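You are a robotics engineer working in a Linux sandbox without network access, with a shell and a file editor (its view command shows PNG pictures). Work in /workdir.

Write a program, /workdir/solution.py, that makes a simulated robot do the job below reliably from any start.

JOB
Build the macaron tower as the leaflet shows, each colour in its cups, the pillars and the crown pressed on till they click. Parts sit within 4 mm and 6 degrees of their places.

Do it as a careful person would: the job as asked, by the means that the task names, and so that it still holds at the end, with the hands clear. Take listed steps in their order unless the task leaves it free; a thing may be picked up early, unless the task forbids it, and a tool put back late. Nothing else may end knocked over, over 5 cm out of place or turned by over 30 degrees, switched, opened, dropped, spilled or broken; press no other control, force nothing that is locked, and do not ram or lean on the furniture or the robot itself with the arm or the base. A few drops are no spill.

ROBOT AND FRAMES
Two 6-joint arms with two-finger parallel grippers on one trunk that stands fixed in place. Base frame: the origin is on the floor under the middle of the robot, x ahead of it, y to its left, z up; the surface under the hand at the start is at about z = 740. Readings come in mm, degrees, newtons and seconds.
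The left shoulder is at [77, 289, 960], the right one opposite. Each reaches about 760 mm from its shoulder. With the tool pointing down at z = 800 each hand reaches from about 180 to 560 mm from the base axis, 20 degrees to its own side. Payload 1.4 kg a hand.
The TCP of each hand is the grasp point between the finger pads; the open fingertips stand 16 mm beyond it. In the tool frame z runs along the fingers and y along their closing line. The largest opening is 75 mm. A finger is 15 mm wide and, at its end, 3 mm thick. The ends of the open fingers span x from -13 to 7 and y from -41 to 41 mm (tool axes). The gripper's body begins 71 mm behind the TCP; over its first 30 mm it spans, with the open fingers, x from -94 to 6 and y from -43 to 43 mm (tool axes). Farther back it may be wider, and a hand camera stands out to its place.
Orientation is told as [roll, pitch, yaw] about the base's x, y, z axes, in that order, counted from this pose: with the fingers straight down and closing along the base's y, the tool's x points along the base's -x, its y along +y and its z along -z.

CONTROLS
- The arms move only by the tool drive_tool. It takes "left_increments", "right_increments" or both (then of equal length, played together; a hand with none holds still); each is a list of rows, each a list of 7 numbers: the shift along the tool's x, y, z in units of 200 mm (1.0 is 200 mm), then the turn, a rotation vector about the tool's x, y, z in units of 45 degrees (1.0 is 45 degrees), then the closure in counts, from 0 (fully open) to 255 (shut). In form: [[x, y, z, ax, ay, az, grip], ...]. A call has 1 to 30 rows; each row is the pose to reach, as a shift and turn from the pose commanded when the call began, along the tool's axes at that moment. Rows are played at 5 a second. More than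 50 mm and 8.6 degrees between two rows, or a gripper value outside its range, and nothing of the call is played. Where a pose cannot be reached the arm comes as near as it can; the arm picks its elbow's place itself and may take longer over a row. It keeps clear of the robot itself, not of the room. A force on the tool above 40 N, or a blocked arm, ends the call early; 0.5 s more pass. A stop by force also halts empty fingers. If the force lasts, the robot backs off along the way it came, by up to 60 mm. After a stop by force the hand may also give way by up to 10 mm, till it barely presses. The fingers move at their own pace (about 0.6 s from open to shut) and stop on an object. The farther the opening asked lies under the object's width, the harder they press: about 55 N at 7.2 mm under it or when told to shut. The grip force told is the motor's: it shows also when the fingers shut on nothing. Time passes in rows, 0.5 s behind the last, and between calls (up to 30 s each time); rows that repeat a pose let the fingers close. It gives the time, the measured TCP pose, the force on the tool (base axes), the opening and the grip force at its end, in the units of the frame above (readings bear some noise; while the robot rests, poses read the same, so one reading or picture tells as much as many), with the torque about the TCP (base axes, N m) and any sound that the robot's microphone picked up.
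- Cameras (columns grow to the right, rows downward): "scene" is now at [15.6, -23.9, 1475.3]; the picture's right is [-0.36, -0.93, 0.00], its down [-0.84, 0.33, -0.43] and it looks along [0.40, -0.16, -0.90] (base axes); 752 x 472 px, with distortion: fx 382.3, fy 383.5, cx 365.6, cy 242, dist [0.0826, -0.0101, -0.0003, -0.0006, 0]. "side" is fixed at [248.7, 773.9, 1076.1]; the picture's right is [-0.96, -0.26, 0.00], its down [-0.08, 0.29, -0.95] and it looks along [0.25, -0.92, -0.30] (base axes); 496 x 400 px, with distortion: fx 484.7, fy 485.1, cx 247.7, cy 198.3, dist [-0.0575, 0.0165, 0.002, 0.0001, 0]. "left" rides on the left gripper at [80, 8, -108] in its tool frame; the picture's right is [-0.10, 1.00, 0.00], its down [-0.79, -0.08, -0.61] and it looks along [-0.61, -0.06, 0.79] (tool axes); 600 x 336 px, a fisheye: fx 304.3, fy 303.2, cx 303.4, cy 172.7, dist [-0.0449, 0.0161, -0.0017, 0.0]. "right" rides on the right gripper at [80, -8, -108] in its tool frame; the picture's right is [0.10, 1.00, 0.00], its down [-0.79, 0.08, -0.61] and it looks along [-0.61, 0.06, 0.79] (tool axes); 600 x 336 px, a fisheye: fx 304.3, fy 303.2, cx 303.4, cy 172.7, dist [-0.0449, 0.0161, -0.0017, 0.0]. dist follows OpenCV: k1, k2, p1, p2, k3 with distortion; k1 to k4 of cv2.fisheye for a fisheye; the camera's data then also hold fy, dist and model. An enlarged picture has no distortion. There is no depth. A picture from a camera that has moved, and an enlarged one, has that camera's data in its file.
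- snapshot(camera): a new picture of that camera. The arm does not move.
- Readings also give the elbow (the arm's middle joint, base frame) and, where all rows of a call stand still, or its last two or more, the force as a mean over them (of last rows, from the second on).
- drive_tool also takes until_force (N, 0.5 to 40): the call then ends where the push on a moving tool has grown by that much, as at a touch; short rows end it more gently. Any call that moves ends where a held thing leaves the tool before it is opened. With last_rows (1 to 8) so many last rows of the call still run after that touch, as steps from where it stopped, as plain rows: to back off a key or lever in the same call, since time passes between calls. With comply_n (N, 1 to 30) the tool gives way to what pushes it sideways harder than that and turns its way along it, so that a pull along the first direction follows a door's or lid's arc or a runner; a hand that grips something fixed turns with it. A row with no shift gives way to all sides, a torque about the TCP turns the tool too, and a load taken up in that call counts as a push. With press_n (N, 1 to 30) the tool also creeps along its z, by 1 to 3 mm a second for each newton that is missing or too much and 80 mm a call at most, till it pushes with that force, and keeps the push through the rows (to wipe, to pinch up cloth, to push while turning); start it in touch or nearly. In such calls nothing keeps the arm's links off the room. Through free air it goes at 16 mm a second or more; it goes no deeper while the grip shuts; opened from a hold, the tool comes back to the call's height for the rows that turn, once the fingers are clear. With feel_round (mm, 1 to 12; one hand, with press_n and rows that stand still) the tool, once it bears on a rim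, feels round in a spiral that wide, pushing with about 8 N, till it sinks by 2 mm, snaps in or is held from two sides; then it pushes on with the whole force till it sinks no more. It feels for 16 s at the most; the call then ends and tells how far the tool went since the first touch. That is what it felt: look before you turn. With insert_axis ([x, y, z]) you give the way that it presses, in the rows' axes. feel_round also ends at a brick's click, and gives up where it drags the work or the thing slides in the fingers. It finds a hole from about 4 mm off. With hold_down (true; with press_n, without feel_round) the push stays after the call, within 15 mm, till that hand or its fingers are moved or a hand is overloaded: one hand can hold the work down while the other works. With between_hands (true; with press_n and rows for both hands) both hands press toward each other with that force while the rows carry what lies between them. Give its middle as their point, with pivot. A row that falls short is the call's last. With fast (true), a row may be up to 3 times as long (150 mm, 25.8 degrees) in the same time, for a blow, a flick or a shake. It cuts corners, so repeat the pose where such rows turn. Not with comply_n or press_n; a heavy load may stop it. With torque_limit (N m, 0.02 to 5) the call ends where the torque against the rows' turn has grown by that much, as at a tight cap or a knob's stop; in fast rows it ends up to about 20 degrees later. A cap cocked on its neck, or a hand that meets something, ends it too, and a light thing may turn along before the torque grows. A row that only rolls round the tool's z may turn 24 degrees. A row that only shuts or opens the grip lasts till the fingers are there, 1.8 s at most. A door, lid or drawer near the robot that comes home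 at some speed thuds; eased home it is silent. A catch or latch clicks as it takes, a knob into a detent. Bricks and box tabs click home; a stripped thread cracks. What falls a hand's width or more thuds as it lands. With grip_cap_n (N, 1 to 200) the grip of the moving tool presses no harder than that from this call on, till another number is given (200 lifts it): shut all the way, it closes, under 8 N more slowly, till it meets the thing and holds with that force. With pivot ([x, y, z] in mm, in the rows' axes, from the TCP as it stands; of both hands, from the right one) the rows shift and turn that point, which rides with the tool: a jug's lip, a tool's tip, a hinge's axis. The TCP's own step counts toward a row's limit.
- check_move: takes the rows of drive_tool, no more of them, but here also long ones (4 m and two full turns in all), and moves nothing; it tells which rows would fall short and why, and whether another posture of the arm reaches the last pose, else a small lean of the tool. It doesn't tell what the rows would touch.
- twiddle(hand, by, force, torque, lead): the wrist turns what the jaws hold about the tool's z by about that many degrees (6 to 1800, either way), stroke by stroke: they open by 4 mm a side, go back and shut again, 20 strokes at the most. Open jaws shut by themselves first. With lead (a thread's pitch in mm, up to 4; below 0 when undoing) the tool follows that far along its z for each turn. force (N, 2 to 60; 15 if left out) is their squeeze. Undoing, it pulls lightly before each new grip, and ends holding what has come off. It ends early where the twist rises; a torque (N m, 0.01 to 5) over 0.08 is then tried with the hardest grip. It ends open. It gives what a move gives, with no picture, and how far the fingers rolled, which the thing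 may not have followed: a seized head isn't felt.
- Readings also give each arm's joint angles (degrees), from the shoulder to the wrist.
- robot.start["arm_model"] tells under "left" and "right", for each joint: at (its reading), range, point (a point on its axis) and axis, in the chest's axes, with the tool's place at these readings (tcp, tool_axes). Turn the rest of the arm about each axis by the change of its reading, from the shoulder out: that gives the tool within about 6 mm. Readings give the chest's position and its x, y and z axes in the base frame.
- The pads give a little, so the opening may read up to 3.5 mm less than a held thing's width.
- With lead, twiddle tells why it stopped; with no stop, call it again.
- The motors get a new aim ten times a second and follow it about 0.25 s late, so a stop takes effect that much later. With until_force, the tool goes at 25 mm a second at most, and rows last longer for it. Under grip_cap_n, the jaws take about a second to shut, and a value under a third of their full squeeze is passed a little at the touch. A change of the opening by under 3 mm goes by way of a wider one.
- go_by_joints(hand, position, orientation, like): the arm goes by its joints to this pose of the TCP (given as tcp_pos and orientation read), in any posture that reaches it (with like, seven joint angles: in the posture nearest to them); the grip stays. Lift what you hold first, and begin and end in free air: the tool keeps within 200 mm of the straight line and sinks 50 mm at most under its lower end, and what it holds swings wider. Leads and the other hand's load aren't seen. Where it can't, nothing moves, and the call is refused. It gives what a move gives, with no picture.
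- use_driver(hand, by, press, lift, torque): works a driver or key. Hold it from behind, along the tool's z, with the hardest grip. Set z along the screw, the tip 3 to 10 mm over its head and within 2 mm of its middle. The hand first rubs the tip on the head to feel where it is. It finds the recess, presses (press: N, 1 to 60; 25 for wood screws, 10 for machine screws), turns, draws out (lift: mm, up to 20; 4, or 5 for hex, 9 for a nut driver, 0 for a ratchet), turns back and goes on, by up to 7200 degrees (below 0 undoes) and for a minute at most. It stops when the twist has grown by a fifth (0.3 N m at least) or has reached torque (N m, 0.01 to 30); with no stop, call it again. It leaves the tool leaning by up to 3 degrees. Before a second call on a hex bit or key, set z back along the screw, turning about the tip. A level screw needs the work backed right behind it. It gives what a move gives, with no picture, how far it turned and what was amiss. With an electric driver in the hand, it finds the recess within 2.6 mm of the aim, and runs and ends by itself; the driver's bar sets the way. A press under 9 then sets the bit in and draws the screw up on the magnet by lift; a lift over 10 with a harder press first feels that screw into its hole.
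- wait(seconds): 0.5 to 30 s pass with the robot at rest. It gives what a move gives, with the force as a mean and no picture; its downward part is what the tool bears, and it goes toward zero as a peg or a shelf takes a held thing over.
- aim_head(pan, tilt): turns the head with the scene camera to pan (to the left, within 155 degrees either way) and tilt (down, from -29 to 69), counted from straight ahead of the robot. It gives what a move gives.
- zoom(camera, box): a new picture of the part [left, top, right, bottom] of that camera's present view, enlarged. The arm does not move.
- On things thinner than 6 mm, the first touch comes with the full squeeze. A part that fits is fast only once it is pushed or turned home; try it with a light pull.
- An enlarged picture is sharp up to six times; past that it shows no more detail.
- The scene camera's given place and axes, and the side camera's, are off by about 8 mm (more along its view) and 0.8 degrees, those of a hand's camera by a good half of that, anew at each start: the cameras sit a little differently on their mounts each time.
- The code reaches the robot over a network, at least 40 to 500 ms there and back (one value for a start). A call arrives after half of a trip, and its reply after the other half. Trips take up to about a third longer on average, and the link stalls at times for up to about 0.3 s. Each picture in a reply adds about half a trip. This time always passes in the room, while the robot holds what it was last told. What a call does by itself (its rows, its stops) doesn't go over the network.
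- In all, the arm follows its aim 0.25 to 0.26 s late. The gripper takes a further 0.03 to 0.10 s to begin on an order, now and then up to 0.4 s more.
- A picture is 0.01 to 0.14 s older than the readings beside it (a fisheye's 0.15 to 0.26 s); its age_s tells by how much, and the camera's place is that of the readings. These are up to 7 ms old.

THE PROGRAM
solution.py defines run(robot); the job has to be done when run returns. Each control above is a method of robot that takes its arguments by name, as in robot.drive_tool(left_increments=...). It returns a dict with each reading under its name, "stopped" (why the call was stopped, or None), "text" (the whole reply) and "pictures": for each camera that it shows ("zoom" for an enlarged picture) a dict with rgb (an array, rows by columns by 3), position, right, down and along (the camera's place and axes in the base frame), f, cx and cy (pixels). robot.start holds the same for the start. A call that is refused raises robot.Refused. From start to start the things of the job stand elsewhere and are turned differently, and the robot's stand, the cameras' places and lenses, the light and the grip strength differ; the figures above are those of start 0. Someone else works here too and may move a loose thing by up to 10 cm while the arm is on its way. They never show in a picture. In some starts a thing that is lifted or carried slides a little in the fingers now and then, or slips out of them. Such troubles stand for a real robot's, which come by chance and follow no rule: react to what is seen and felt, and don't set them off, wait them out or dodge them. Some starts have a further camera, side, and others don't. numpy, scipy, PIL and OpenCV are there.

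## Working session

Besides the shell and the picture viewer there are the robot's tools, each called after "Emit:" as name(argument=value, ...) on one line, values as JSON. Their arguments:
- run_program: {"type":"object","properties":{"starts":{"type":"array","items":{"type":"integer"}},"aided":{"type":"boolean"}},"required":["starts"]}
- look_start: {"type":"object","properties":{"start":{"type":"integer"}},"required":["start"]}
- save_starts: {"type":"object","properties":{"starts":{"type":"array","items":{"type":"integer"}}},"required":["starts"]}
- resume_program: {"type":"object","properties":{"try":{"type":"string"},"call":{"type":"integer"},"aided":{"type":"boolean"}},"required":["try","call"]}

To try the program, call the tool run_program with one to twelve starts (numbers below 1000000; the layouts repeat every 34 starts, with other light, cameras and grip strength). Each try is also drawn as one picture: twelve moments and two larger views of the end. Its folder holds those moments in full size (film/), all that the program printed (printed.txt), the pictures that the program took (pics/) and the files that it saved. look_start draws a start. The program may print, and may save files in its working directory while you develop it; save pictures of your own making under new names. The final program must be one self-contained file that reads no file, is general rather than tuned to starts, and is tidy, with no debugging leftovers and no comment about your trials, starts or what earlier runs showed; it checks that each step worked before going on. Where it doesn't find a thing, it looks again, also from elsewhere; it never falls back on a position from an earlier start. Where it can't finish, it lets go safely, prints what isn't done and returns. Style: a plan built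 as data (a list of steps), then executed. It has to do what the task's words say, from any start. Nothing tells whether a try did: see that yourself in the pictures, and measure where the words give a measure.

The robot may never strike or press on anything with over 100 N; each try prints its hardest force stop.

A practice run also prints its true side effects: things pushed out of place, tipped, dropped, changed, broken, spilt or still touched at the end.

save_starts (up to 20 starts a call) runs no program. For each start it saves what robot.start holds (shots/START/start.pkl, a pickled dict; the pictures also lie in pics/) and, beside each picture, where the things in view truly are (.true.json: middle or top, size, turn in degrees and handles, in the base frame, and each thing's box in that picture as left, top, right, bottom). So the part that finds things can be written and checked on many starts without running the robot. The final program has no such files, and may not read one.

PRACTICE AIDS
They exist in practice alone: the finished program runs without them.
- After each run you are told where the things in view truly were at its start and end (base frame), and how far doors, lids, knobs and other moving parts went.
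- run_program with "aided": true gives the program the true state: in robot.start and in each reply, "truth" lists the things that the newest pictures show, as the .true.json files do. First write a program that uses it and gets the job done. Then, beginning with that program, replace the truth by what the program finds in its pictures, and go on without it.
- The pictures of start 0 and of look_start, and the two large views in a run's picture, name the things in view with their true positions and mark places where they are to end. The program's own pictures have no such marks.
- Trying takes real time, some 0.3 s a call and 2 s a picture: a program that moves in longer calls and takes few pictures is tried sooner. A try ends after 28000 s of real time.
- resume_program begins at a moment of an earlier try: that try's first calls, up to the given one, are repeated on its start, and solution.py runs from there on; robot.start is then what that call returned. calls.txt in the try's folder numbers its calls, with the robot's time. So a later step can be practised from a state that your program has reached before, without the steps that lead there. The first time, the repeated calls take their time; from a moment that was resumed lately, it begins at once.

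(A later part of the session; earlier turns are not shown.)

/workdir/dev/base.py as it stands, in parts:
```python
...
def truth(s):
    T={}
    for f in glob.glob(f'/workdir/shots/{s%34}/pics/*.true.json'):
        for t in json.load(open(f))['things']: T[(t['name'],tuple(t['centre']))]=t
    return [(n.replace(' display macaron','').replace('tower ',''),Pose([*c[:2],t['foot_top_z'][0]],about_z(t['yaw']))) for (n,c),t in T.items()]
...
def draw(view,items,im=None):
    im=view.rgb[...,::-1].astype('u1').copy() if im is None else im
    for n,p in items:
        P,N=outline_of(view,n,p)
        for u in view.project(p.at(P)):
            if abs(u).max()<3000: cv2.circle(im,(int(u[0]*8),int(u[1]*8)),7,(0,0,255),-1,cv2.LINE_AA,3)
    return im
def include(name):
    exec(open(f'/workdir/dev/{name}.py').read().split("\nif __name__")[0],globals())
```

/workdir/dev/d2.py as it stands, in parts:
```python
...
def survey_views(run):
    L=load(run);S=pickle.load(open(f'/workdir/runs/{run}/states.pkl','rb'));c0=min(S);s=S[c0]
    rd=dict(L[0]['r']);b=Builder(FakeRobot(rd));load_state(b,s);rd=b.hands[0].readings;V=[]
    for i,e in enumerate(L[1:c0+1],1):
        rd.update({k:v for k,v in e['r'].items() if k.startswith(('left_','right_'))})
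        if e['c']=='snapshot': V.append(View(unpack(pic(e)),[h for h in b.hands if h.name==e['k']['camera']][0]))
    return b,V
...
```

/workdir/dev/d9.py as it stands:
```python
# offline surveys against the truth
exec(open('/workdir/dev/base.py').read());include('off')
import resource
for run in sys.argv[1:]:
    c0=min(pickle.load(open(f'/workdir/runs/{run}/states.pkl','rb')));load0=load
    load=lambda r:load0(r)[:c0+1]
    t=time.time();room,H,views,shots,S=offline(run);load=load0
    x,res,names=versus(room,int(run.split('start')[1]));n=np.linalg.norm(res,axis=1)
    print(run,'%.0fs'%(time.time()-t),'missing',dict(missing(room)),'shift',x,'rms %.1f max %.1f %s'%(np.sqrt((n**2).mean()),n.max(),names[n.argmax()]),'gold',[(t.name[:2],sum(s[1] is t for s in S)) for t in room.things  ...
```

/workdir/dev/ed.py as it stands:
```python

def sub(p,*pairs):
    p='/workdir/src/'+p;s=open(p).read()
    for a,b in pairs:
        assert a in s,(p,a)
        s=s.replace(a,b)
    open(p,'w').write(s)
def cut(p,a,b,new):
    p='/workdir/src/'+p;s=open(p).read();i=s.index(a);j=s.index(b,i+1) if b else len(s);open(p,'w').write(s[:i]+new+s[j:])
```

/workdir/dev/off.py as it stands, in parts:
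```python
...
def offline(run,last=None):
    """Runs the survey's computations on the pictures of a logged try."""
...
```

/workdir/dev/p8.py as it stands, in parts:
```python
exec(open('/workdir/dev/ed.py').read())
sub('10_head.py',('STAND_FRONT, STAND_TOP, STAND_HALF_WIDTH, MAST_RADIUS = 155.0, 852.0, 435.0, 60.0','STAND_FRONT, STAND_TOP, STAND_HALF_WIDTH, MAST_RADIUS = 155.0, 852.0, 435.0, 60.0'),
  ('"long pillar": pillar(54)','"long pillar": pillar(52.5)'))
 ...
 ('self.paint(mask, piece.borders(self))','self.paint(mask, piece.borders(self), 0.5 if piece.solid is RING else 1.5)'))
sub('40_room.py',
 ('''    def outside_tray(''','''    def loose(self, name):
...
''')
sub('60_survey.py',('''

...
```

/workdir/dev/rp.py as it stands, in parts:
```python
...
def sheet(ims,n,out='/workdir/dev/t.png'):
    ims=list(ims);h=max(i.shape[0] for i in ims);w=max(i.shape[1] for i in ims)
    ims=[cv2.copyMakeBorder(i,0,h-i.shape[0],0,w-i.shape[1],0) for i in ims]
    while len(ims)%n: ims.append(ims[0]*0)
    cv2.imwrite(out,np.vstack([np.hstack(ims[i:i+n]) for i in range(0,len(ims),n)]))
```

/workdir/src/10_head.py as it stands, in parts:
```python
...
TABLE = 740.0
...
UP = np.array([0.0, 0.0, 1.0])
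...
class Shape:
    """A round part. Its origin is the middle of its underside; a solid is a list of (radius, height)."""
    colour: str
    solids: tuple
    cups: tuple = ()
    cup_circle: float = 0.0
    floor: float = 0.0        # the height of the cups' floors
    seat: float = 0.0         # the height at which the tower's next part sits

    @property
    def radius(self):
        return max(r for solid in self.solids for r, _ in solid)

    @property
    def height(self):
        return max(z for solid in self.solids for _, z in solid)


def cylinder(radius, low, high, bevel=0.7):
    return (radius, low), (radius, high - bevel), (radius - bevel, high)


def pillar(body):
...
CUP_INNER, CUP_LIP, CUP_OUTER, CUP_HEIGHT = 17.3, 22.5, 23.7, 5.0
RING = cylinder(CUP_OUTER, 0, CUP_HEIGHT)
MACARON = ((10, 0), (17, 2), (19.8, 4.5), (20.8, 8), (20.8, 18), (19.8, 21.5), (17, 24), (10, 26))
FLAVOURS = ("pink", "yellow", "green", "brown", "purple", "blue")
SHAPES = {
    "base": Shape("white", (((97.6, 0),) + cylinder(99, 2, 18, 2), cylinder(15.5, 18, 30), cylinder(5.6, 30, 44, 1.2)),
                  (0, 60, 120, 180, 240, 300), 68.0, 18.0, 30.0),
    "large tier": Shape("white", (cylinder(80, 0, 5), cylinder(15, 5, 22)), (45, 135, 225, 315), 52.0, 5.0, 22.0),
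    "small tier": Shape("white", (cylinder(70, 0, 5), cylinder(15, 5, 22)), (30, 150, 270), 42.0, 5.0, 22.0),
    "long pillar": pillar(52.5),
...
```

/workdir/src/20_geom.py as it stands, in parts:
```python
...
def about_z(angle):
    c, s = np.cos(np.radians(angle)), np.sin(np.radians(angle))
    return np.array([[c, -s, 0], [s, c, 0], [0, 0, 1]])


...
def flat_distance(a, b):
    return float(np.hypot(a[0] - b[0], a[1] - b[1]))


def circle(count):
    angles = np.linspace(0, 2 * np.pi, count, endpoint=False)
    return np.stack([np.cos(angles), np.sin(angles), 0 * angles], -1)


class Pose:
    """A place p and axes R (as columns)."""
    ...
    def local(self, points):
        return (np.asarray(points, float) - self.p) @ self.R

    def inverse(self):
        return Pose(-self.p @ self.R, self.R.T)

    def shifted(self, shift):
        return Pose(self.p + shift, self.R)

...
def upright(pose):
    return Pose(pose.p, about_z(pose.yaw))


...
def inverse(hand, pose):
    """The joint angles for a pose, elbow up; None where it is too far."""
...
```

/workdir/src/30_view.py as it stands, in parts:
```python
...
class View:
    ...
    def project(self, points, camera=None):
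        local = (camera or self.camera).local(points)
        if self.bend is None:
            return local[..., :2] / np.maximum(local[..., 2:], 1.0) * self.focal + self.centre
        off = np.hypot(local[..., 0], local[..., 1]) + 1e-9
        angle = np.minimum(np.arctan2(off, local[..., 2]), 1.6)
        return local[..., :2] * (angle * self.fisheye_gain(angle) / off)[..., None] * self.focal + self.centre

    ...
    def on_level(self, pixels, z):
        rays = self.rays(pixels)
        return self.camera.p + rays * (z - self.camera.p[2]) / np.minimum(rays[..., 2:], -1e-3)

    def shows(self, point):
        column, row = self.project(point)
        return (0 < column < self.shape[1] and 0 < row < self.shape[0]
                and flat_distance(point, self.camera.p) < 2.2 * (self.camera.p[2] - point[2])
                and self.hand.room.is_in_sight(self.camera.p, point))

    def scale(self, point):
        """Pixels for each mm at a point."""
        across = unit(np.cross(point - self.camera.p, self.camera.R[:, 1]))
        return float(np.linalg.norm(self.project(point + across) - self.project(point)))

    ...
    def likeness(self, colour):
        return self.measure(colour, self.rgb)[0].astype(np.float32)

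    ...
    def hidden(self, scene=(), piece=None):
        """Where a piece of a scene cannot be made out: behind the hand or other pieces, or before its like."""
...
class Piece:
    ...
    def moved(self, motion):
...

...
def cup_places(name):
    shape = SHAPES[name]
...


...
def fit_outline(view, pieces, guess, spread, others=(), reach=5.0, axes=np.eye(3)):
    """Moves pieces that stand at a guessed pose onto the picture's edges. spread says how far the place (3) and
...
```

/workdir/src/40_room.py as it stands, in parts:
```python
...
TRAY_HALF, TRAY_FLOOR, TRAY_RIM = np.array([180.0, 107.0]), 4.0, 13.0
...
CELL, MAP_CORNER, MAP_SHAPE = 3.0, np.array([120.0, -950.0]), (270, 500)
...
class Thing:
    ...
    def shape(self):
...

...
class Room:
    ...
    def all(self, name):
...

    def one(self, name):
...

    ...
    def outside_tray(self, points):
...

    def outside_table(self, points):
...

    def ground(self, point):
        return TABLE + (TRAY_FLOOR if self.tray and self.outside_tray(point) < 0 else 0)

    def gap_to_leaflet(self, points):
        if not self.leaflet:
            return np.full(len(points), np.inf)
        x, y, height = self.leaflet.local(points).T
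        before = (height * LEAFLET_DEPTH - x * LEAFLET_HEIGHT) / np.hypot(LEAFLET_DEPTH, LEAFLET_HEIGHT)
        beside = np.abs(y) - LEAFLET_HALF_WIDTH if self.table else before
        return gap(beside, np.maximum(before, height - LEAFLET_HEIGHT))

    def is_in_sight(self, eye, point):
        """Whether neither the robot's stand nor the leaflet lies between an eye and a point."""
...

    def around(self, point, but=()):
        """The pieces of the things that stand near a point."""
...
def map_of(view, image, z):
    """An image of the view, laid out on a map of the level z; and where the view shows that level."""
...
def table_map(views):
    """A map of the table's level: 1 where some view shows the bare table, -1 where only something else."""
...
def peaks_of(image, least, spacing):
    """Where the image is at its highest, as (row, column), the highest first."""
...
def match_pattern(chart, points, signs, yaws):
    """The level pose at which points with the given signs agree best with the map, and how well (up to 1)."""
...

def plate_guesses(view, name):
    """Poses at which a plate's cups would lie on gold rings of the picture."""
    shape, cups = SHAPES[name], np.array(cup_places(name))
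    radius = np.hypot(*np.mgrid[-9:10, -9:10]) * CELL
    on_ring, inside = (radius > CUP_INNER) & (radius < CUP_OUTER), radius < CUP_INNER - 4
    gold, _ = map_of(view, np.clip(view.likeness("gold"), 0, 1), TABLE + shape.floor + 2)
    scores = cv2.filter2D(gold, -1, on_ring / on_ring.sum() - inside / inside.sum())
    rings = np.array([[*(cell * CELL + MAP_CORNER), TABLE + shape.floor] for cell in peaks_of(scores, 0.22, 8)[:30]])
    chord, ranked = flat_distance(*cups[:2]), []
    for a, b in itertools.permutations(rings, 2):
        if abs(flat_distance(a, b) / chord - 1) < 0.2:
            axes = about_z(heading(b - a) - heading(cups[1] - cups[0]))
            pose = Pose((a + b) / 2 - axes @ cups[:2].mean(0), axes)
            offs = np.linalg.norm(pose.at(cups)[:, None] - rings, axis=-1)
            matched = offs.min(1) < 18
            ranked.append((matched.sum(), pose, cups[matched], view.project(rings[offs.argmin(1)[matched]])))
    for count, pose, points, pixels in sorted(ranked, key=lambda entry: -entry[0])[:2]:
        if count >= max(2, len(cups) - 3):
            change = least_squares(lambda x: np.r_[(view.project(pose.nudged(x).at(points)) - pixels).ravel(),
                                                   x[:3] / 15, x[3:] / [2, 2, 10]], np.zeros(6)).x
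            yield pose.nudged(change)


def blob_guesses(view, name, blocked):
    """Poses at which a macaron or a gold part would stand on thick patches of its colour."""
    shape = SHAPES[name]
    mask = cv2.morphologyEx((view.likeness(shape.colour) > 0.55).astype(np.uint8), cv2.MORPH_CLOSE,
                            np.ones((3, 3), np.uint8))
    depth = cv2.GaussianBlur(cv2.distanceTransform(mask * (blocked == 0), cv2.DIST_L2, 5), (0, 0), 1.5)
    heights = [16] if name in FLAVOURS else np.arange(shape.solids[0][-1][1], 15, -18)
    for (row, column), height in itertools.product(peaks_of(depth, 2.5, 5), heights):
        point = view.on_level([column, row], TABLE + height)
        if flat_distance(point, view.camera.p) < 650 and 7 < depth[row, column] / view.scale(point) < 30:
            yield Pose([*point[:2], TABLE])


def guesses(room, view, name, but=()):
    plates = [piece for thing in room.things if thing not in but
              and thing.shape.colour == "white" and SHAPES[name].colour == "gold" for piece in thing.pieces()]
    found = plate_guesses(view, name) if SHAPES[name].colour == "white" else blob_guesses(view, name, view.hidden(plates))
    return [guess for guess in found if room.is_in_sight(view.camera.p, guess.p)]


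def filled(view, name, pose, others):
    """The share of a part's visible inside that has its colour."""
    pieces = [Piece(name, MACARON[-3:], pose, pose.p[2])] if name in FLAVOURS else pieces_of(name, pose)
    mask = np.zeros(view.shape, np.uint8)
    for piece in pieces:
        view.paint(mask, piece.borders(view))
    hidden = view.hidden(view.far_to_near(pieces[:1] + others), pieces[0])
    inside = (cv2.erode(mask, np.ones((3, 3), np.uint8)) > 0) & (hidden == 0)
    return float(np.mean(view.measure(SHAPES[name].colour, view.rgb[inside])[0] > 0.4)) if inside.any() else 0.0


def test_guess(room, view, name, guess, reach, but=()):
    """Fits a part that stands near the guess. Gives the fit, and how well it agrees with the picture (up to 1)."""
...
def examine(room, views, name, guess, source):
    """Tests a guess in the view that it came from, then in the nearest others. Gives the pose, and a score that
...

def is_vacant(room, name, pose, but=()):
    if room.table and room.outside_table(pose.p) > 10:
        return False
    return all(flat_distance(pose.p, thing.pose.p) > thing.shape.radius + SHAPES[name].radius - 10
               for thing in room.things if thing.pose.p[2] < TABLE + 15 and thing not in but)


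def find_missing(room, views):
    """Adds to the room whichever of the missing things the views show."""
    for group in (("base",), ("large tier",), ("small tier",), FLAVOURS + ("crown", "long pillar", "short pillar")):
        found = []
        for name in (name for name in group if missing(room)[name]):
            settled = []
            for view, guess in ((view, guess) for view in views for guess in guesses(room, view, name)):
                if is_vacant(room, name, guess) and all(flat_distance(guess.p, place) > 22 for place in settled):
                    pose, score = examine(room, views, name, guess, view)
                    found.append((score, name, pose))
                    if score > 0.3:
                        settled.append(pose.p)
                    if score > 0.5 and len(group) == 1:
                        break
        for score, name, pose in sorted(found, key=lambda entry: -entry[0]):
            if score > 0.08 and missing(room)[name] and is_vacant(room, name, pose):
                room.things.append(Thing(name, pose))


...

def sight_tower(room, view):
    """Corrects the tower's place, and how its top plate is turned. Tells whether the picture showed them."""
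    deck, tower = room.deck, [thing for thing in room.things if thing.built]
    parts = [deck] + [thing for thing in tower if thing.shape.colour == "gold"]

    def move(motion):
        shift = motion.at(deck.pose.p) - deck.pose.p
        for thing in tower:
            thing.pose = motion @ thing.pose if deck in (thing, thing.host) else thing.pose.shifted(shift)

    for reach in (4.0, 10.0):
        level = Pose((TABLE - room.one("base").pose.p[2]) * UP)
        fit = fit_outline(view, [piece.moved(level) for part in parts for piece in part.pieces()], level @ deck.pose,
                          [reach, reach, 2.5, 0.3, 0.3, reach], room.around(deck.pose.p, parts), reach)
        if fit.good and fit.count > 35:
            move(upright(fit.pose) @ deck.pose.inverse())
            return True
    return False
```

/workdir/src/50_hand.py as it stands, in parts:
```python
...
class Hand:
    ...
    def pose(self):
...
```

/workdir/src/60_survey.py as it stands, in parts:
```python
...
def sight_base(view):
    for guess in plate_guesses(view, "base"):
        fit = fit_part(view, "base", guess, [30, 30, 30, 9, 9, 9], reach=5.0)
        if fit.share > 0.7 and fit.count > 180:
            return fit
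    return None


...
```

View /workdir/start0/pics/000_scene.png

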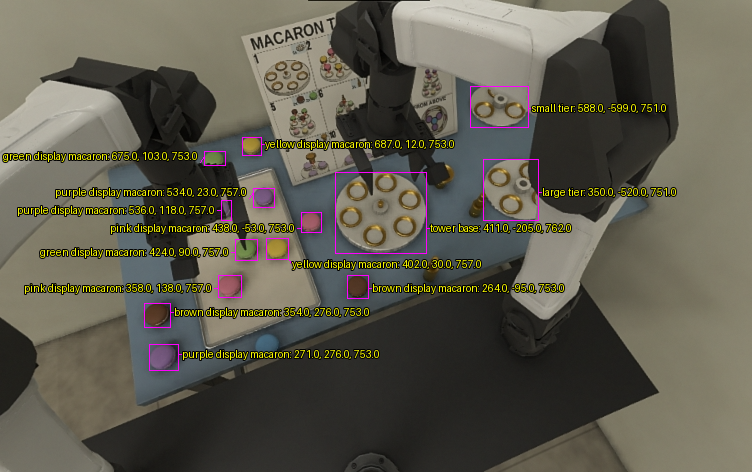

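```bash
cd /workdir; cat dev/off.py; cat > dev/x.py <<'E'
exec(open('/workdir/dev/base.py').read());include('see');include('d2')
b,V=survey_views('021_start17')
T=truth(17)
for n,p in T:
    if 'tier' in n or n=='base': print(n,p.p,p.yaw)
p=[p for n,p in T if n=='small tier'][0]
ims=[]
for i,v in enumerate(V):
    u=v.project(p.p)
    if 0<u[0]<600 and 0<u[1]<336 and v.camera.local(p.p)[2]>0:
        print(i,v.hand.name,u,v.shows(p.p),v.scale(p.p))
        ims.append(draw(v,[('small tier',p)]))
sheet(ims[:6],2)
E
python3 dev/x.py
```

```text
exec(open('/workdir/dev/rp.py').read())
def unpack(p): return {**p,'rgb':cv2.imdecode(np.frombuffer(p['rgb'],'u1'),1)} if isinstance(p['rgb'],bytes) else p
def offline(run,last=None):
    """Runs the survey's computations on the pictures of a logged try."""
    L=load(run);rd=dict(L[0]['r']);room=Room();H={h:Hand(None,h,rd,room) for h in SIDE};H['left'].other,H['right'].other=H['right'],H['left']
    views=[];shots=[];S=[];seen=set()
    for i,e in enumerate(L[1:],1):
        rd.update({k:v for k,v in e['r'].items() if k.startswith(('left_','right_'))})
        if e['c'] in('zoom','snapshot'):
            h=e['k']['camera'];hand=H[h];v=View(unpack(list(e['r']['pictures'].values())[0]),hand);v.call=i
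            if e['k'].get('box')==FINGER_BOX and h not in seen: hand.mount,err=fit_mount(v,hand.mount)
            elif e['c']=='snapshot' and (last is None or i<=last):
                if h not in seen: hand.cast=colour_cast(v);seen.add(h)
                views.append(v);f=sight_base(v)
                if f:
                    if not room.things: room.things.append(Thing('base',Pose([*f.pose.p[:2],TABLE],about_z(f.pose.yaw))))
                    S.append((v,room.things[0],f));calibrate(room,S,views) if sum(s[0].hand is hand for s in S) in(1,5) else 0
            else: shots.append(v)
    calibrate(room,S,views)
    for _ in range(2):
        find_furniture(room,views);find_missing(room,views);S=list(sightings_of(room,views));calibrate(room,S,views)
    find_furniture(room,views);room.unexplored_top=TABLE
    for v in shots: v.place()
    return room,H,views,shots,S
def versus(room,s):
    T=truth(s);P=[(min((t for t in room.things if t.name==n),key=lambda t:flat_distance(t.pose.p,p.p)).pose.p,p.p,n) for n,p in T if room.all(n)]
    A,B=np.array([p[0] for p in P]),np.array([p[1] for p in P])
    x=least_squares(lambda x:((A-A.mean(0))@about_z(x[2]).T+A.mean(0)+[x[0],x[1],0]-B)[:,:2].ravel(),np.zeros(3),loss='soft_l1')
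    return x.x,x.fun.reshape(-1,2),[p[2] for p in P]
base [ 460. -255.  740.] -90.0
large tier [ 448. -611.  740.] -87.0
small tier [ 666. -650.  740.] -118.00000000000001
0 right [112.45 220.05] True 0.3907220757375539
4 right [175.18 142.43] False 0.36020754777544456
5 right [319.46 243.83] False 0.4119127930985116
7 right [332.7  257.66] True 0.5075599748500832
8 right [305.29 134.07] True 0.6631143275002656
9 left [294.44 168.06] False 0.38496614079926766
10 left [439.53  80.07] False 0.35929251183183425
11 left [436.32  99.23] False 0.3551389588184194
12 left [330.96 179.87] False 0.34871828697069457
13 left [296.7  166.98] False 0.34292914917460443
14 left [270.03 165.45] False 0.3456538611559624
15 left [ 85.84 204.19] False 0.3073540380269401
16 left [205.25 284.53] False 0.28727912074612133
17 left [ 27.9 245.7] False 0.2569292958120011
```

View /workdir/dev/t.png

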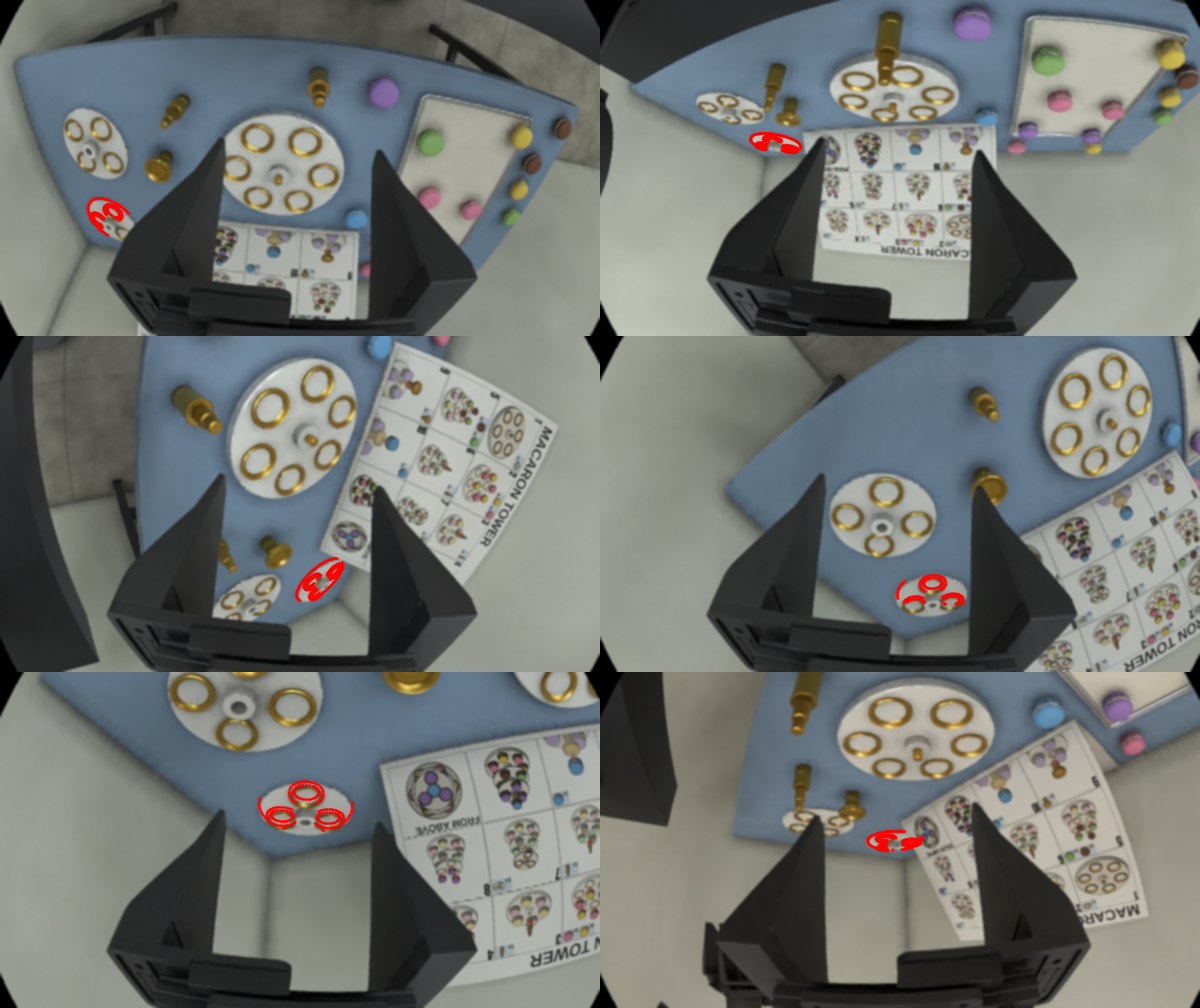

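```bash
cd /workdir; cat > dev/x.py <<'E'
exec(open('/workdir/dev/base.py').read());include('off')
run='021_start17'
c0=min(pickle.load(open(f'/workdir/runs/{run}/states.pkl','rb')));load0=load
load=lambda r:load0(r)[:c0+1]
room,H,V,shots,S=offline(run)
print([(t.name,t.pose.p) for t in room.things if t.shape.colour=='white'], room.table.p, room.table_half, room.leaflet.p, room.leaflet.yaw)
for i,v in enumerate(V):
    for g in plate_guesses(v,'small tier'):
        if g.p[1]<-560 and g.p[0]>560:
            f,q=test_guess(room,v,'small tier',g,9.0)
            print(i,g.p,g.yaw,room.is_in_sight(v.camera.p,g.p),is_vacant(room,'small tier',g),v.shows(g.p),f.pose.p,f.share,f.count,q,examine(room,V,'small tier',g,v)[1])
E
python3 dev/x.py
```

```text
[('base', array([ 467.01, -259.23,  739.93])), ('large tier', array([ 454.15, -618.03,  740.04]))] [ 534. -257.  740.] [273. 546.] [ 615. -314.  740.] 0.5
```

```bash
cd /workdir; cat >> dev/x.py <<'E'
name='small tier'
ims=[]
for i in (0,7,8):
    view=V[i]
    shape, cups = SHAPES[name], np.array(cup_places(name))
    radius = np.hypot(*np.mgrid[-9:10, -9:10]) * CELL
    on_ring, inside = (radius > CUP_INNER) & (radius < CUP_OUTER), radius < CUP_INNER - 4
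    gold, _ = map_of(view, np.clip(view.likeness("gold"), 0, 1), TABLE + shape.floor + 2)
    scores = cv2.filter2D(gold, -1, on_ring / on_ring.sum() - inside / inside.sum())
    for c in peaks_of(scores, 0.1, 8)[:30]:
        p=c*CELL+MAP_CORNER
        if p[0]>560 and p[1]<-560: print(i,p,scores[tuple(c)])
    print([g.p for g in plate_guesses(view,name)])
    ims.append(cv2.cvtColor(cv2.resize((gold[90:230,60:200]*255).astype('u1'),None,fx=3,fy=3),cv2.COLOR_GRAY2BGR))
sheet(ims,3)
E
python3 dev/x.py
```

```text
[('base', array([ 467.01, -259.23,  739.93])), ('large tier', array([ 454.15, -618.03,  740.04]))] [ 534. -257.  740.] [273. 546.] [ 615. -314.  740.] 0.5
0 [ 627. -632.] 0.22778365
[array([ 395.81, -259.24,  737.98]), array([ 457.23, -294.43,  737.24])]
7 [ 633. -638.] 0.42757952
[array([ 454.11, -634.2 ,  741.41]), array([ 435.95, -257.2 ,  767.84])]
8 [ 639. -635.] 0.5751711
8 [ 678. -701.] 0.46339256
8 [ 714. -632.] 0.44857123
8 [ 648. -674.] 0.23957552
8 [ 675. -626.] 0.23145598
8 [ 753. -629.] 0.1353621
8 [ 693. -737.] 0.13265598
[array([ 457.83, -636.18,  738.24]), array([ 457.94, -636.32,  738.02])]
```

```bash
cd /workdir; for s in 1 2 8 31; do echo == $s; grep -E "NOT SEEN|TROUBLE|MOVED|SEARCH|FINISHED" runs/020_start$s/notes.txt | cut -c1-150 | head -20; done; grep -E "STEP|tower|VERDICT" runs/020_start2/notes.txt | cut -c1-120 | sed -n 18,50p; cat dev/d4.py
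```

```text
== 1
[118]   !! TROUBLE in attempt : something is under the left hand
[202]   tower base [0. 0. 0. 0.] z0 2.2 twist 0.0 NOT SEEN
[320]   !! TROUBLE in attempt : something is under the left hand
[407]   tower large tier [ 0.  0.  0. -0.] z0 -0.3 twist -0.5 NOT SEEN
[445]   !! TROUBLE in attempt : something is under the left hand
[479]   !! TROUBLE in attempt : something is under the left hand
[504]   tower small tier [0. 0. 0. 0.] z0 0.5 twist -0.5 NOT SEEN
[506]   tower small tier [0. 0. 0. 0.] z0 0.5 twist -0.5 NOT SEEN
[509]   tower small tier [0. 0. 0. 0.] z0 0.5 twist -0.5 NOT SEEN
[509]   !! TROUBLE in attempt : the purple is not to be seen in its place
[509]  SEARCH purple
[531]   !! TROUBLE in search : the purple is not to be seen
[531]  SEARCH purple
[553]   !! TROUBLE in search : the purple is not to be seen
[553]  SEARCH purple
[575]   !! TROUBLE in search : the purple is not to be seen
[575]  SEARCH purple
[597]   !! TROUBLE in search : the purple is not to be seen
== 2
[49]   MOVED pink [497.2 153.6 743.2] [496.1 227.5 743.5]
[49]   !! TROUBLE in take : the pink has been moved
[181]   tower base [0. 0. 0. 0.] z0 1.0 twist 0.0 NOT SEEN
[325]   tower large tier [0. 0. 0. 0.] z0 0.7 twist 1.0 NOT SEEN
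[404]   tower small tier [0. 0. 0. 0.] z0 -0.4 twist -0.1 NOT SEEN
[404]   !! TROUBLE in attempt : the tower does not show
[454]   tower small tier [0. 0. 0. 0.] z0 -1.5 twist -1.0 NOT SEEN
[456]   tower small tier [0. 0. 0. 0.] z0 -1.5 twist -1.0 NOT SEEN
[458]   tower small tier [0. 0. 0. 0.] z0 -1.5 twist -1.0 NOT SEEN
[458]   !! TROUBLE in attempt : the blue is not to be seen in its place
[458]  SEARCH blue
[480]   !! TROUBLE in search : the blue is not to be seen
[480]  SEARCH blue
[502]   !! TROUBLE in search : the blue is not to be seen
[502]  SEARCH blue
[524]   !! TROUBLE in search : the blue is not to be seen
[524]  SEARCH blue
[546]   !! TROUBLE in search : the blue is not to be seen
[546]  SEARCH blue
[568]   !! TROUBLE in search : the blue is not to be seen
== 8
[186]   !! TROUBLE in locate : the long pillar is not where it was
[186]  SEARCH long pillar
[208]   !! TROUBLE in search : the long pillar is not to be seen
[208]  SEARCH long pillar
[261]   tower base [0. 0. 0. 0.] z0 3.2 twist 0.0 NOT SEEN
[278]   !! TROUBLE in take : the right hand was stopped: stopped in row 7 (right hand): the held thing left the tool; the commanded pose is now the me
[327]  SEARCH green
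[359]   tower large tier [ 0.  0.  0. -0.] z0 2.9 twist -1.2 NOT SEEN
[363]   !! TROUBLE in attempt : the brown is not to be seen in its place
[363]  SEARCH brown
[385]   !! TROUBLE in search : the brown is not to be seen
[385]  SEARCH brown
[407]   !! TROUBLE in search : the brown is not to be seen
[407]  SEARCH brown
[429]   !! TROUBLE in search : the brown is not to be seen
[429]  SEARCH brown
[451]   !! TROUBLE in search : the brown is not to be seen
[451]  SEARCH brown
[473]   !! TROUBLE in search : the brown is not to be seen
== 31
[75]   !! TROUBLE in sight_load : the yellow does not show between the fingers
[188]   !! TROUBLE in locate : the long pillar is not where it was
[188]  SEARCH long pillar
[217]   tower base [0. 0. 0. 0.] z0 1.7 twist 0.0 NOT SEEN
[344]   tower large tier [ 0.  0.  0. -0.] z0 2.7 twist -0.7 NOT SEEN
[399]   tower small tier [ 0.  0.  0. -0.] z0 1.8 twist -0.4 NOT SEEN
[399]   !! TROUBLE in attempt : the tower does not show
[429]   tower small tier [ 0.  0.  0. -0.] z0 0.8 twist -0.2 NOT SEEN
[429]   !! TROUBLE in attempt : the tower does not show
[470]   tower small tier [ 0.  0.  0. -0.] z0 0.7 twist -0.7 NOT SEEN
[472]   tower small tier [ 0.  0.  0. -0.] z0 0.7 twist -0.7 NOT SEEN
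[472]   !! TROUBLE in attempt : the blue is not to be seen in its place
[472]  SEARCH blue
[493]   !! TROUBLE in search : the blue is not to be seen
[493]  SEARCH blue
[515]   !! TROUBLE in search : the blue is not to be seen
[515]  SEARCH blue
[537]   !! TROUBLE in search : the blue is not to be seen
[537]  SEARCH blue
[559]   !! TROUBLE in search : the blue is not to be seen
[132]   tower base [-0.3 -0.9  1.1 -0.4] z0 2.3 twist 0.0 
[137]   tower base [1.1 0.8 0.8 0.1] z0 3.1 twist 0.0 
[137]   VERDICT pink [ -1.3  -0.2   0.3 -14.6] 0.99 71
[137] STEP 5 ('fill', 'yellow', 'base', 300) t 314.3
[146]   tower base [ 0.2 -0.2 -0.5  0.1] z0 2.6 twist 0.0 
[151]   tower base [0.2 0.1 1.2 0. ] z0 3.8 twist 0.0 
[151]   VERDICT yellow [-0.1 -1.4 -0.1 29.7] 0.81 35
[151] STEP 6 ('press', 'long pillar', 'base') t 345.5
[164]   tower base [-0.6 -0.9 -2.8  0.2] z0 1.0 twist 0.0 
[172]   tower base [-0.1  0.8  0.1  0.1] z0 1.0 twist 0.0 
[172]   VERDICT long pillar [ 0.6  0.1 -0.5  0. ] 1.00 46
[172] STEP 7 ('stack', 'large tier', 'long pillar') t 399.6
[181]   tower base [0. 0. 0. 0.] z0 1.0 twist 0.0 NOT SEEN
[187]   tower large tier [ 0.2 -0.6  0.8 -0.1] z0 1.9 twist -0.1 
[187]   VERDICT large tier [-0.  -0.   0.2 -0. ] 0.95 176
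[187] STEP 8 ('fill', 'green', 'large tier', 45) t 432.9
[196]   tower large tier [ 0.1 -0.9 -0.3 -0.2] z0 1.5 twist -0.2 
[201]   tower large tier [0.1 0.6 0.2 0.2] z0 1.7 twist -0.1 
[201]   VERDICT green [-0.2 -0.1  0.2 45. ] 0.79 57
[201] STEP 9 ('fill', 'brown', 'large tier', 135) t 461.4
[209]   tower large tier [ 0.2 -0.3 -0.6 -0.2] z0 1.2 twist -0.3 
[214]   tower large tier [0.  0.9 0.2 0.2] z0 1.4 twist -0.1 
[214]   VERDICT brown [ 0.1 -0.4 -0.6 59.9] 1.00 28
[214] STEP 10 ('fill', 'green', 'large tier', 225) t 487.7
[223]   tower large tier [-0.1  1.2  1.5  0.1] z0 2.9 twist 0.0 
[228]   tower large tier [1.4 1.2 1.2 1.4] z0 4.1 twist 1.5 
[228]   VERDICT green [ 0.7 -0.4 -0.5 30. ] 0.69 50
[228] STEP 11 ('fill', 'brown', 'large tier', 315) t 520.1
[251]   tower large tier [-1.6 -2.9 -2.6 -0.4] z0 1.5 twist 1.0 
[256]   tower large tier [-0.5 -0.2  0.4 -0.3] z0 1.9 twist 0.7 
[258]   tower large tier [ 0.8 -0.2 -0.2 -0. ] z0 1.7 twist 0.7 
[260]   tower large tier [ 2.1  1.9 -0.7  0.3] z0 0.9 twist 1.1 
[260]   VERDICT brown [ -1.3   0.3   1.  -60.1] 1.00 22
exec(open('/workdir/dev/base.py').read());include('see')
np.set_printoptions(precision=1,suppress=True,linewidth=200,floatmode='fixed',sign=' ')
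def things(e):
    T=e['r'].get('truth') or [];return T['things'] if isinstance(T,dict) else T
def lineups(run):
    lines=open(f'/workdir/runs/{run}/notes.txt').read().split('\n')
    for i,l in enumerate(lines):
        if 'VERDICT' in l and l.split()[2] in FLAVOURS:
            back=lines[:i][::-1];g=lambda key:next(x for x in back if x.split()[1]==key)
            yield int(g('load')[1:].split(']')[0]),int(l[1:l.index(']')]),PLAN[int(g('STEP').split()[2])]
def rel(b,e,thing,yaw0):
    T=things(e);deck=b.room.deck;D=[x for x in T if deck.name.split()[0] in x['name']]
    if not D: return None
    D=D[0];d=np.r_[D['centre'][:2],D['foot_top_z'][0]];m=(thing.pose.at(UP*13)-deck.pose.p)
    dy=wrap(D['yaw']-deck.pose.yaw,30)
    M=min((np.array(x['centre'])-d for x in T if thing.name in x['name']),key=lambda p:np.linalg.norm(p-m))
    return about_z(-dy)@M-m
if __name__=='__main__':
  A=[]
  for run in sys.argv[1:]:
    for cl,cv,step in lineups(run):
        b,v,e=state_at(run,cl);h=v.hand;b.sight_load(v);sight_tower(b.room,v);R=about_z(heading(v.tool.R[:,0]))
        r=rel(b,e,h.load,0)
        if r is not None and np.abs(r).max()<9: A.append(r@R);print(run,cl,step[1],step[2],r@R,'lean %.0f'%np.degrees(np.arcsin(v.tool.R[2,0])))
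  print(np.mean(A,0),np.std(A,0))
```

```bash
cd /workdir; cp -r src bak/src_3; cat > dev/x.py <<'E'
exec(open('/workdir/dev/ed.py').read())
sub('10_head.py',("MACARON = ((10, 0), (17, 2), (19.8, 4.5), (20.8, 8), (20.8, 18), (19.8, 21.5), (17, 24), (10, 26))",
 "MACARON = ((10, 0), (17, 2), (19.5, 4.6), (20.6, 8), (20.6, 18), (19.5, 21.4), (17, 24), (10, 26))"))
cut('40_room.py',"    def ground(self, point):","    def gap_to_leaflet",'''    @property
    def levels(self):
        """The heights at which loose things may lie."""
        return [TABLE] + [thing.pose.p[2] + thing.shape.floor for thing in self.things if thing.built and thing.shape.cups]

    def ground(self, point):
        """The height of what a thing at a point stands on."""
        floors = [thing.pose.p[2] + thing.shape.floor for thing in self.things
                  if thing.built and thing.shape.cups and flat_distance(thing.pose.p, point) < thing.shape.radius]
        return max([TABLE + (TRAY_FLOOR if self.tray and self.outside_tray(point) < 0 else 0)]
                   + [z for z in floors if z < point[2] + 9])

''')
sub('40_room.py',("def plate_guesses(view, name):","def plate_guesses(view, name, blocked):"),
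 ('np.clip(view.likeness("gold"), 0, 1), TABLE','np.clip(view.likeness("gold"), 0, 1) * (blocked == 0), TABLE'),
 ("key=lambda entry: -entry[0])[:2]:","key=lambda entry: -entry[0])[:3]:"))
cut('40_room.py',"def blob_guesses","def filled",'''def blob_guesses(view, name, blocked):
    """Poses at which a macaron or a gold part would stand on thick patches of its colour."""
    shape, room = SHAPES[name], view.hand.room
    mask = cv2.morphologyEx((view.likeness(shape.colour) > 0.55).astype(np.uint8), cv2.MORPH_CLOSE,
                            np.ones((3, 3), np.uint8))
    depth = cv2.GaussianBlur(cv2.distanceTransform(mask * (blocked == 0), cv2.DIST_L2, 5), (0, 0), 1.5)
    heights = [16] if name in FLAVOURS else np.arange(shape.solids[0][-1][1], 15, -18)
    levels = room.levels if name in FLAVOURS else [TABLE]
    for (row, column), height, level in itertools.product(peaks_of(depth, 2.5, 5), heights, levels):
        point = view.on_level([column, row], level + height)
        foot = point - height * UP
        if (flat_distance(point, view.camera.p) < 650 and 7 < depth[row, column] / view.scale(point) < 30
                and abs(room.ground(foot) - level) < 9):
            yield Pose(foot)


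def guesses(room, view, name, but=()):
    """Poses at which the picture may show such a part, leaving out the things that are known."""
    colour = SHAPES[name].colour
    alike = {colour} if name in FLAVOURS else {"white"}
    blocked = view.hidden([piece for thing in room.things if thing not in but and thing.shape.colour in alike
                           for piece in thing.pieces()])
    found = (plate_guesses if colour == "white" else blob_guesses)(view, name, blocked)
    return [guess for guess in found if room.is_in_sight(view.camera.p, guess.p)]


''')
cut('40_room.py',"def is_vacant","def find_missing",'''def is_vacant(room, name, pose, but=()):
    if room.table and room.outside_table(pose.p) > 10:
        return False
    return all(flat_distance(pose.p, thing.pose.p) > thing.shape.radius + SHAPES[name].radius - 10
               for thing in room.things if abs(thing.pose.p[2] - pose.p[2]) < 11 and thing not in but)


''')
cut('40_room.py',"def sight_tower",None,'''def sight_tower(room, view, start=None):
    """Corrects the tower's place, and how its top plate is turned. Tells whether the picture showed them."""
    deck, tower = room.deck, [thing for thing in room.things if thing.built]
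    parts = [thing for thing in tower if thing.pose.p[2] >= deck.pose.p[2] or thing.shape.colour == "gold"]
    level = deck.pose.shifted((TABLE - room.one("base").pose.p[2]) * UP) if start is None else start
    pieces = [piece.moved(level @ deck.pose.inverse()) for part in parts for piece in part.pieces()]
    for reach in (4.0, 10.0):
        fit = fit_outline(view, pieces, level, [reach, reach, 2.5, 0.3, 0.3, reach], room.around(deck.pose.p, parts), reach)
        if fit.good and fit.count > 50 and abs(fit.pose.p[2] - level.p[2]) < 10:
            motion, shift = upright(fit.pose) @ deck.pose.inverse(), fit.pose.p - deck.pose.p
            for thing in tower:
                thing.pose = motion @ thing.pose if deck in (thing, thing.host) else thing.pose.shifted(shift)
            return True
    return False


def seek_tower(room, view):
    """Finds the tower where it has been shifted on the table."""
    base, deck, rim = room.one("base"), room.deck, SHAPES["base"].radius
    points = np.vstack([circle(60)[:, :2] * (rim + off) for off in (-14, -7, 9, 16)])
    cells = np.moveaxis(np.indices(MAP_SHAPE), 0, -1) * CELL + MAP_CORNER
    chart = table_map([view]) * (np.linalg.norm(cells - base.pose.p[:2], axis=-1) < rim + 140)
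    place, _ = match_pattern(chart, points, np.sign(np.linalg.norm(points, axis=1) - rim), [0])
    return any(sight_tower(room, view, Pose(deck.pose.p + place.p - base.pose.p, about_z(deck.pose.yaw + twist)))
               for twist in (0, 12, -12, 24, -24))


''')
sub('60_survey.py',('plate_guesses(view, "base")','plate_guesses(view, "base", view.hand_mask)'))
E
python3 dev/x.py; python3 dev/d9.py 021_start17 021_start11 021_start4; grep -n -B6 -A3 "TROUBLE in locate" runs/020_start8/notes.txt runs/020_start31/notes.txt | cut -c1-170; grep -n -E "TROUBLE|tower" runs/020_start0/notes.txt | head -8 | cut -c1-150
```

```text
021_start17 19s missing {} shift [-7.24  2.22  0.16] rms 2.0 max 4.9 small tier gold [('cr', 9), ('sh', 10), ('lo', 12)] MB 191
021_start11 20s missing {} shift [-0.59 -8.49 -1.04] rms 1.7 max 4.3 large tier gold [('cr', 13), ('sh', 15), ('lo', 8)] MB 240
021_start4 18s missing {} shift [ -4.68 -10.53  -1.26] rms 1.9 max 5.1 large tier gold [('sh', 12), ('cr', 11), ('lo', 8)] MB 249
runs/020_start8/notes.txt-117-[176]   jaw 55.0 [0.3 0.9 0.1]
runs/020_start8/notes.txt-118-[178]   tower base [-0.2  1.2  1.1  0.1] z0 2.8 twist 0.0 
runs/020_start8/notes.txt-119-[178]   VERDICT yellow [ 0.1 -0.6  0.2 30. ] 0.94 29
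runs/020_start8/notes.txt-120-[178] STEP 6 ('press', 'long pillar', 'base') t 353.3
runs/020_start8/notes.txt-121-[178]  take long pillar [ 230.6 -286.6  740. ] right lean 0 cost 0.5 -> [ 413.2 -309.9  772.8]
runs/020_start8/notes.txt-122-[179]   jaw 40.0 [ 0.3  0.2 -0.2]
runs/020_start8/notes.txt:123:[186]   !! TROUBLE in locate : the long pillar is not where it was
runs/020_start8/notes.txt-124-[186]  SEARCH long pillar
runs/020_start8/notes.txt-125-[208]   !! TROUBLE in search : the long pillar is not to be seen
runs/020_start8/notes.txt-126-[208]  SEARCH long pillar
--
runs/020_start31/notes.txt-111-[178]   jaw 55.0 [-1.   0.3  0.4]
runs/020_start31/notes.txt-112-[180]   tower base [-0.8  0.2  0.2  0. ] z0 1.4 twist 0.0 
runs/020_start31/notes.txt-113-[180]   VERDICT yellow [ -1.7   0.6  -0.1 -75.1] 1.00 25
runs/020_start31/notes.txt-114-[180] STEP 6 ('press', 'long pillar', 'base') t 376.6
runs/020_start31/notes.txt-115-[180]  take long pillar [ 430.9 -204.9  740. ] right lean 0 cost 1.1 -> [ 284.6 -246.8  771.4]
runs/020_start31/notes.txt-116-[181]   jaw 40.0 [-0.2 -0.7  0.1]
runs/020_start31/notes.txt:117:[188]   !! TROUBLE in locate : the long pillar is not where it was
runs/020_start31/notes.txt-118-[188]  SEARCH long pillar
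runs/020_start31/notes.txt-119-[191]  take long pillar [ 428.5 -192.5  740. ] right lean 0 cost 1.1 -> [ 284.6 -246.8  771.4]
runs/020_start31/notes.txt-120-[193]   located long pillar [-0.7  2.3  0.5  0. ]
10:[55]   tower base [0. 0. 0. 0.] z0 0.0 twist 0.0 NOT SEEN
11:[55]   !! TROUBLE in attempt : the tower does not show
23:[69]   tower base [0. 0. 0. 0.] z0 0.0 twist 0.0 NOT SEEN
24:[69]   !! TROUBLE in attempt : the tower does not show
37:[84]   tower base [0. 0. 0. 0.] z0 0.0 twist 0.0 NOT SEEN
38:[84]   !! TROUBLE in attempt : the tower does not show
51:[99]   tower base [0. 0. 0. 0.] z0 0.0 twist 0.0 NOT SEEN
52:[99]   !! TROUBLE in attempt : the tower does not show
```

```bash
cd /workdir; python3 -c "
import pickle
for r,a,b in (('020_start8',178,232),('020_start31',180,193),('020_start0',50,70)): print([k for k in pickle.load(open(f'runs/{r}/views.pkl','rb')) if a<k<=b])"; grep -A3 "^\[208\]  SEARCH" runs/020_start8/notes.txt | cut -c1-120; python3 dev/see.py 020_start8 181 184 186 020_start31 183 186 188
```

```text
[181, 183, 186, 189, 191, 193, 195, 197, 199, 202, 204, 206, 208, 211, 213, 215, 217, 219, 221, 224, 226, 228, 231]
[184, 186, 188, 191, 193]
[55, 57, 62, 69]
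[208]  SEARCH long pillar
[228]  take long pillar [ 238.6 -290.2  740. ] right lean 0 cost 0.5 -> [ 413.2 -309.9  772.8]
[233]   located long pillar [ 4.6  7.   1.2 -0.1]
[235]   settled 0 [ 0.2 -0.2 -0.1]Traceback (most recent call last):
  File "/workdir/dev/see.py", line 32, in <module>
    else: ims.append(annotated(run,int(a),1.25))
                     ~~~~~~~~~^^^^^^^^^^^^^^^^^
  File "/workdir/dev/see.py", line 15, in annotated
    b,v,e=state_at(run,call)
          ~~~~~~~~^^^^^^^^^^
  File "/workdir/dev/see.py", line 9, in state_at
    L,V=_L[run];s=V[call];b=Builder(FakeRobot(dict(s['readings'])));load_state(b,s)
                  ~^^^^^^
KeyError: 184
```

```bash
cd /workdir; python3 dev/see.py 020_start8 181 183 186 020_start31 184 186 188
```

```text
(no output)
```

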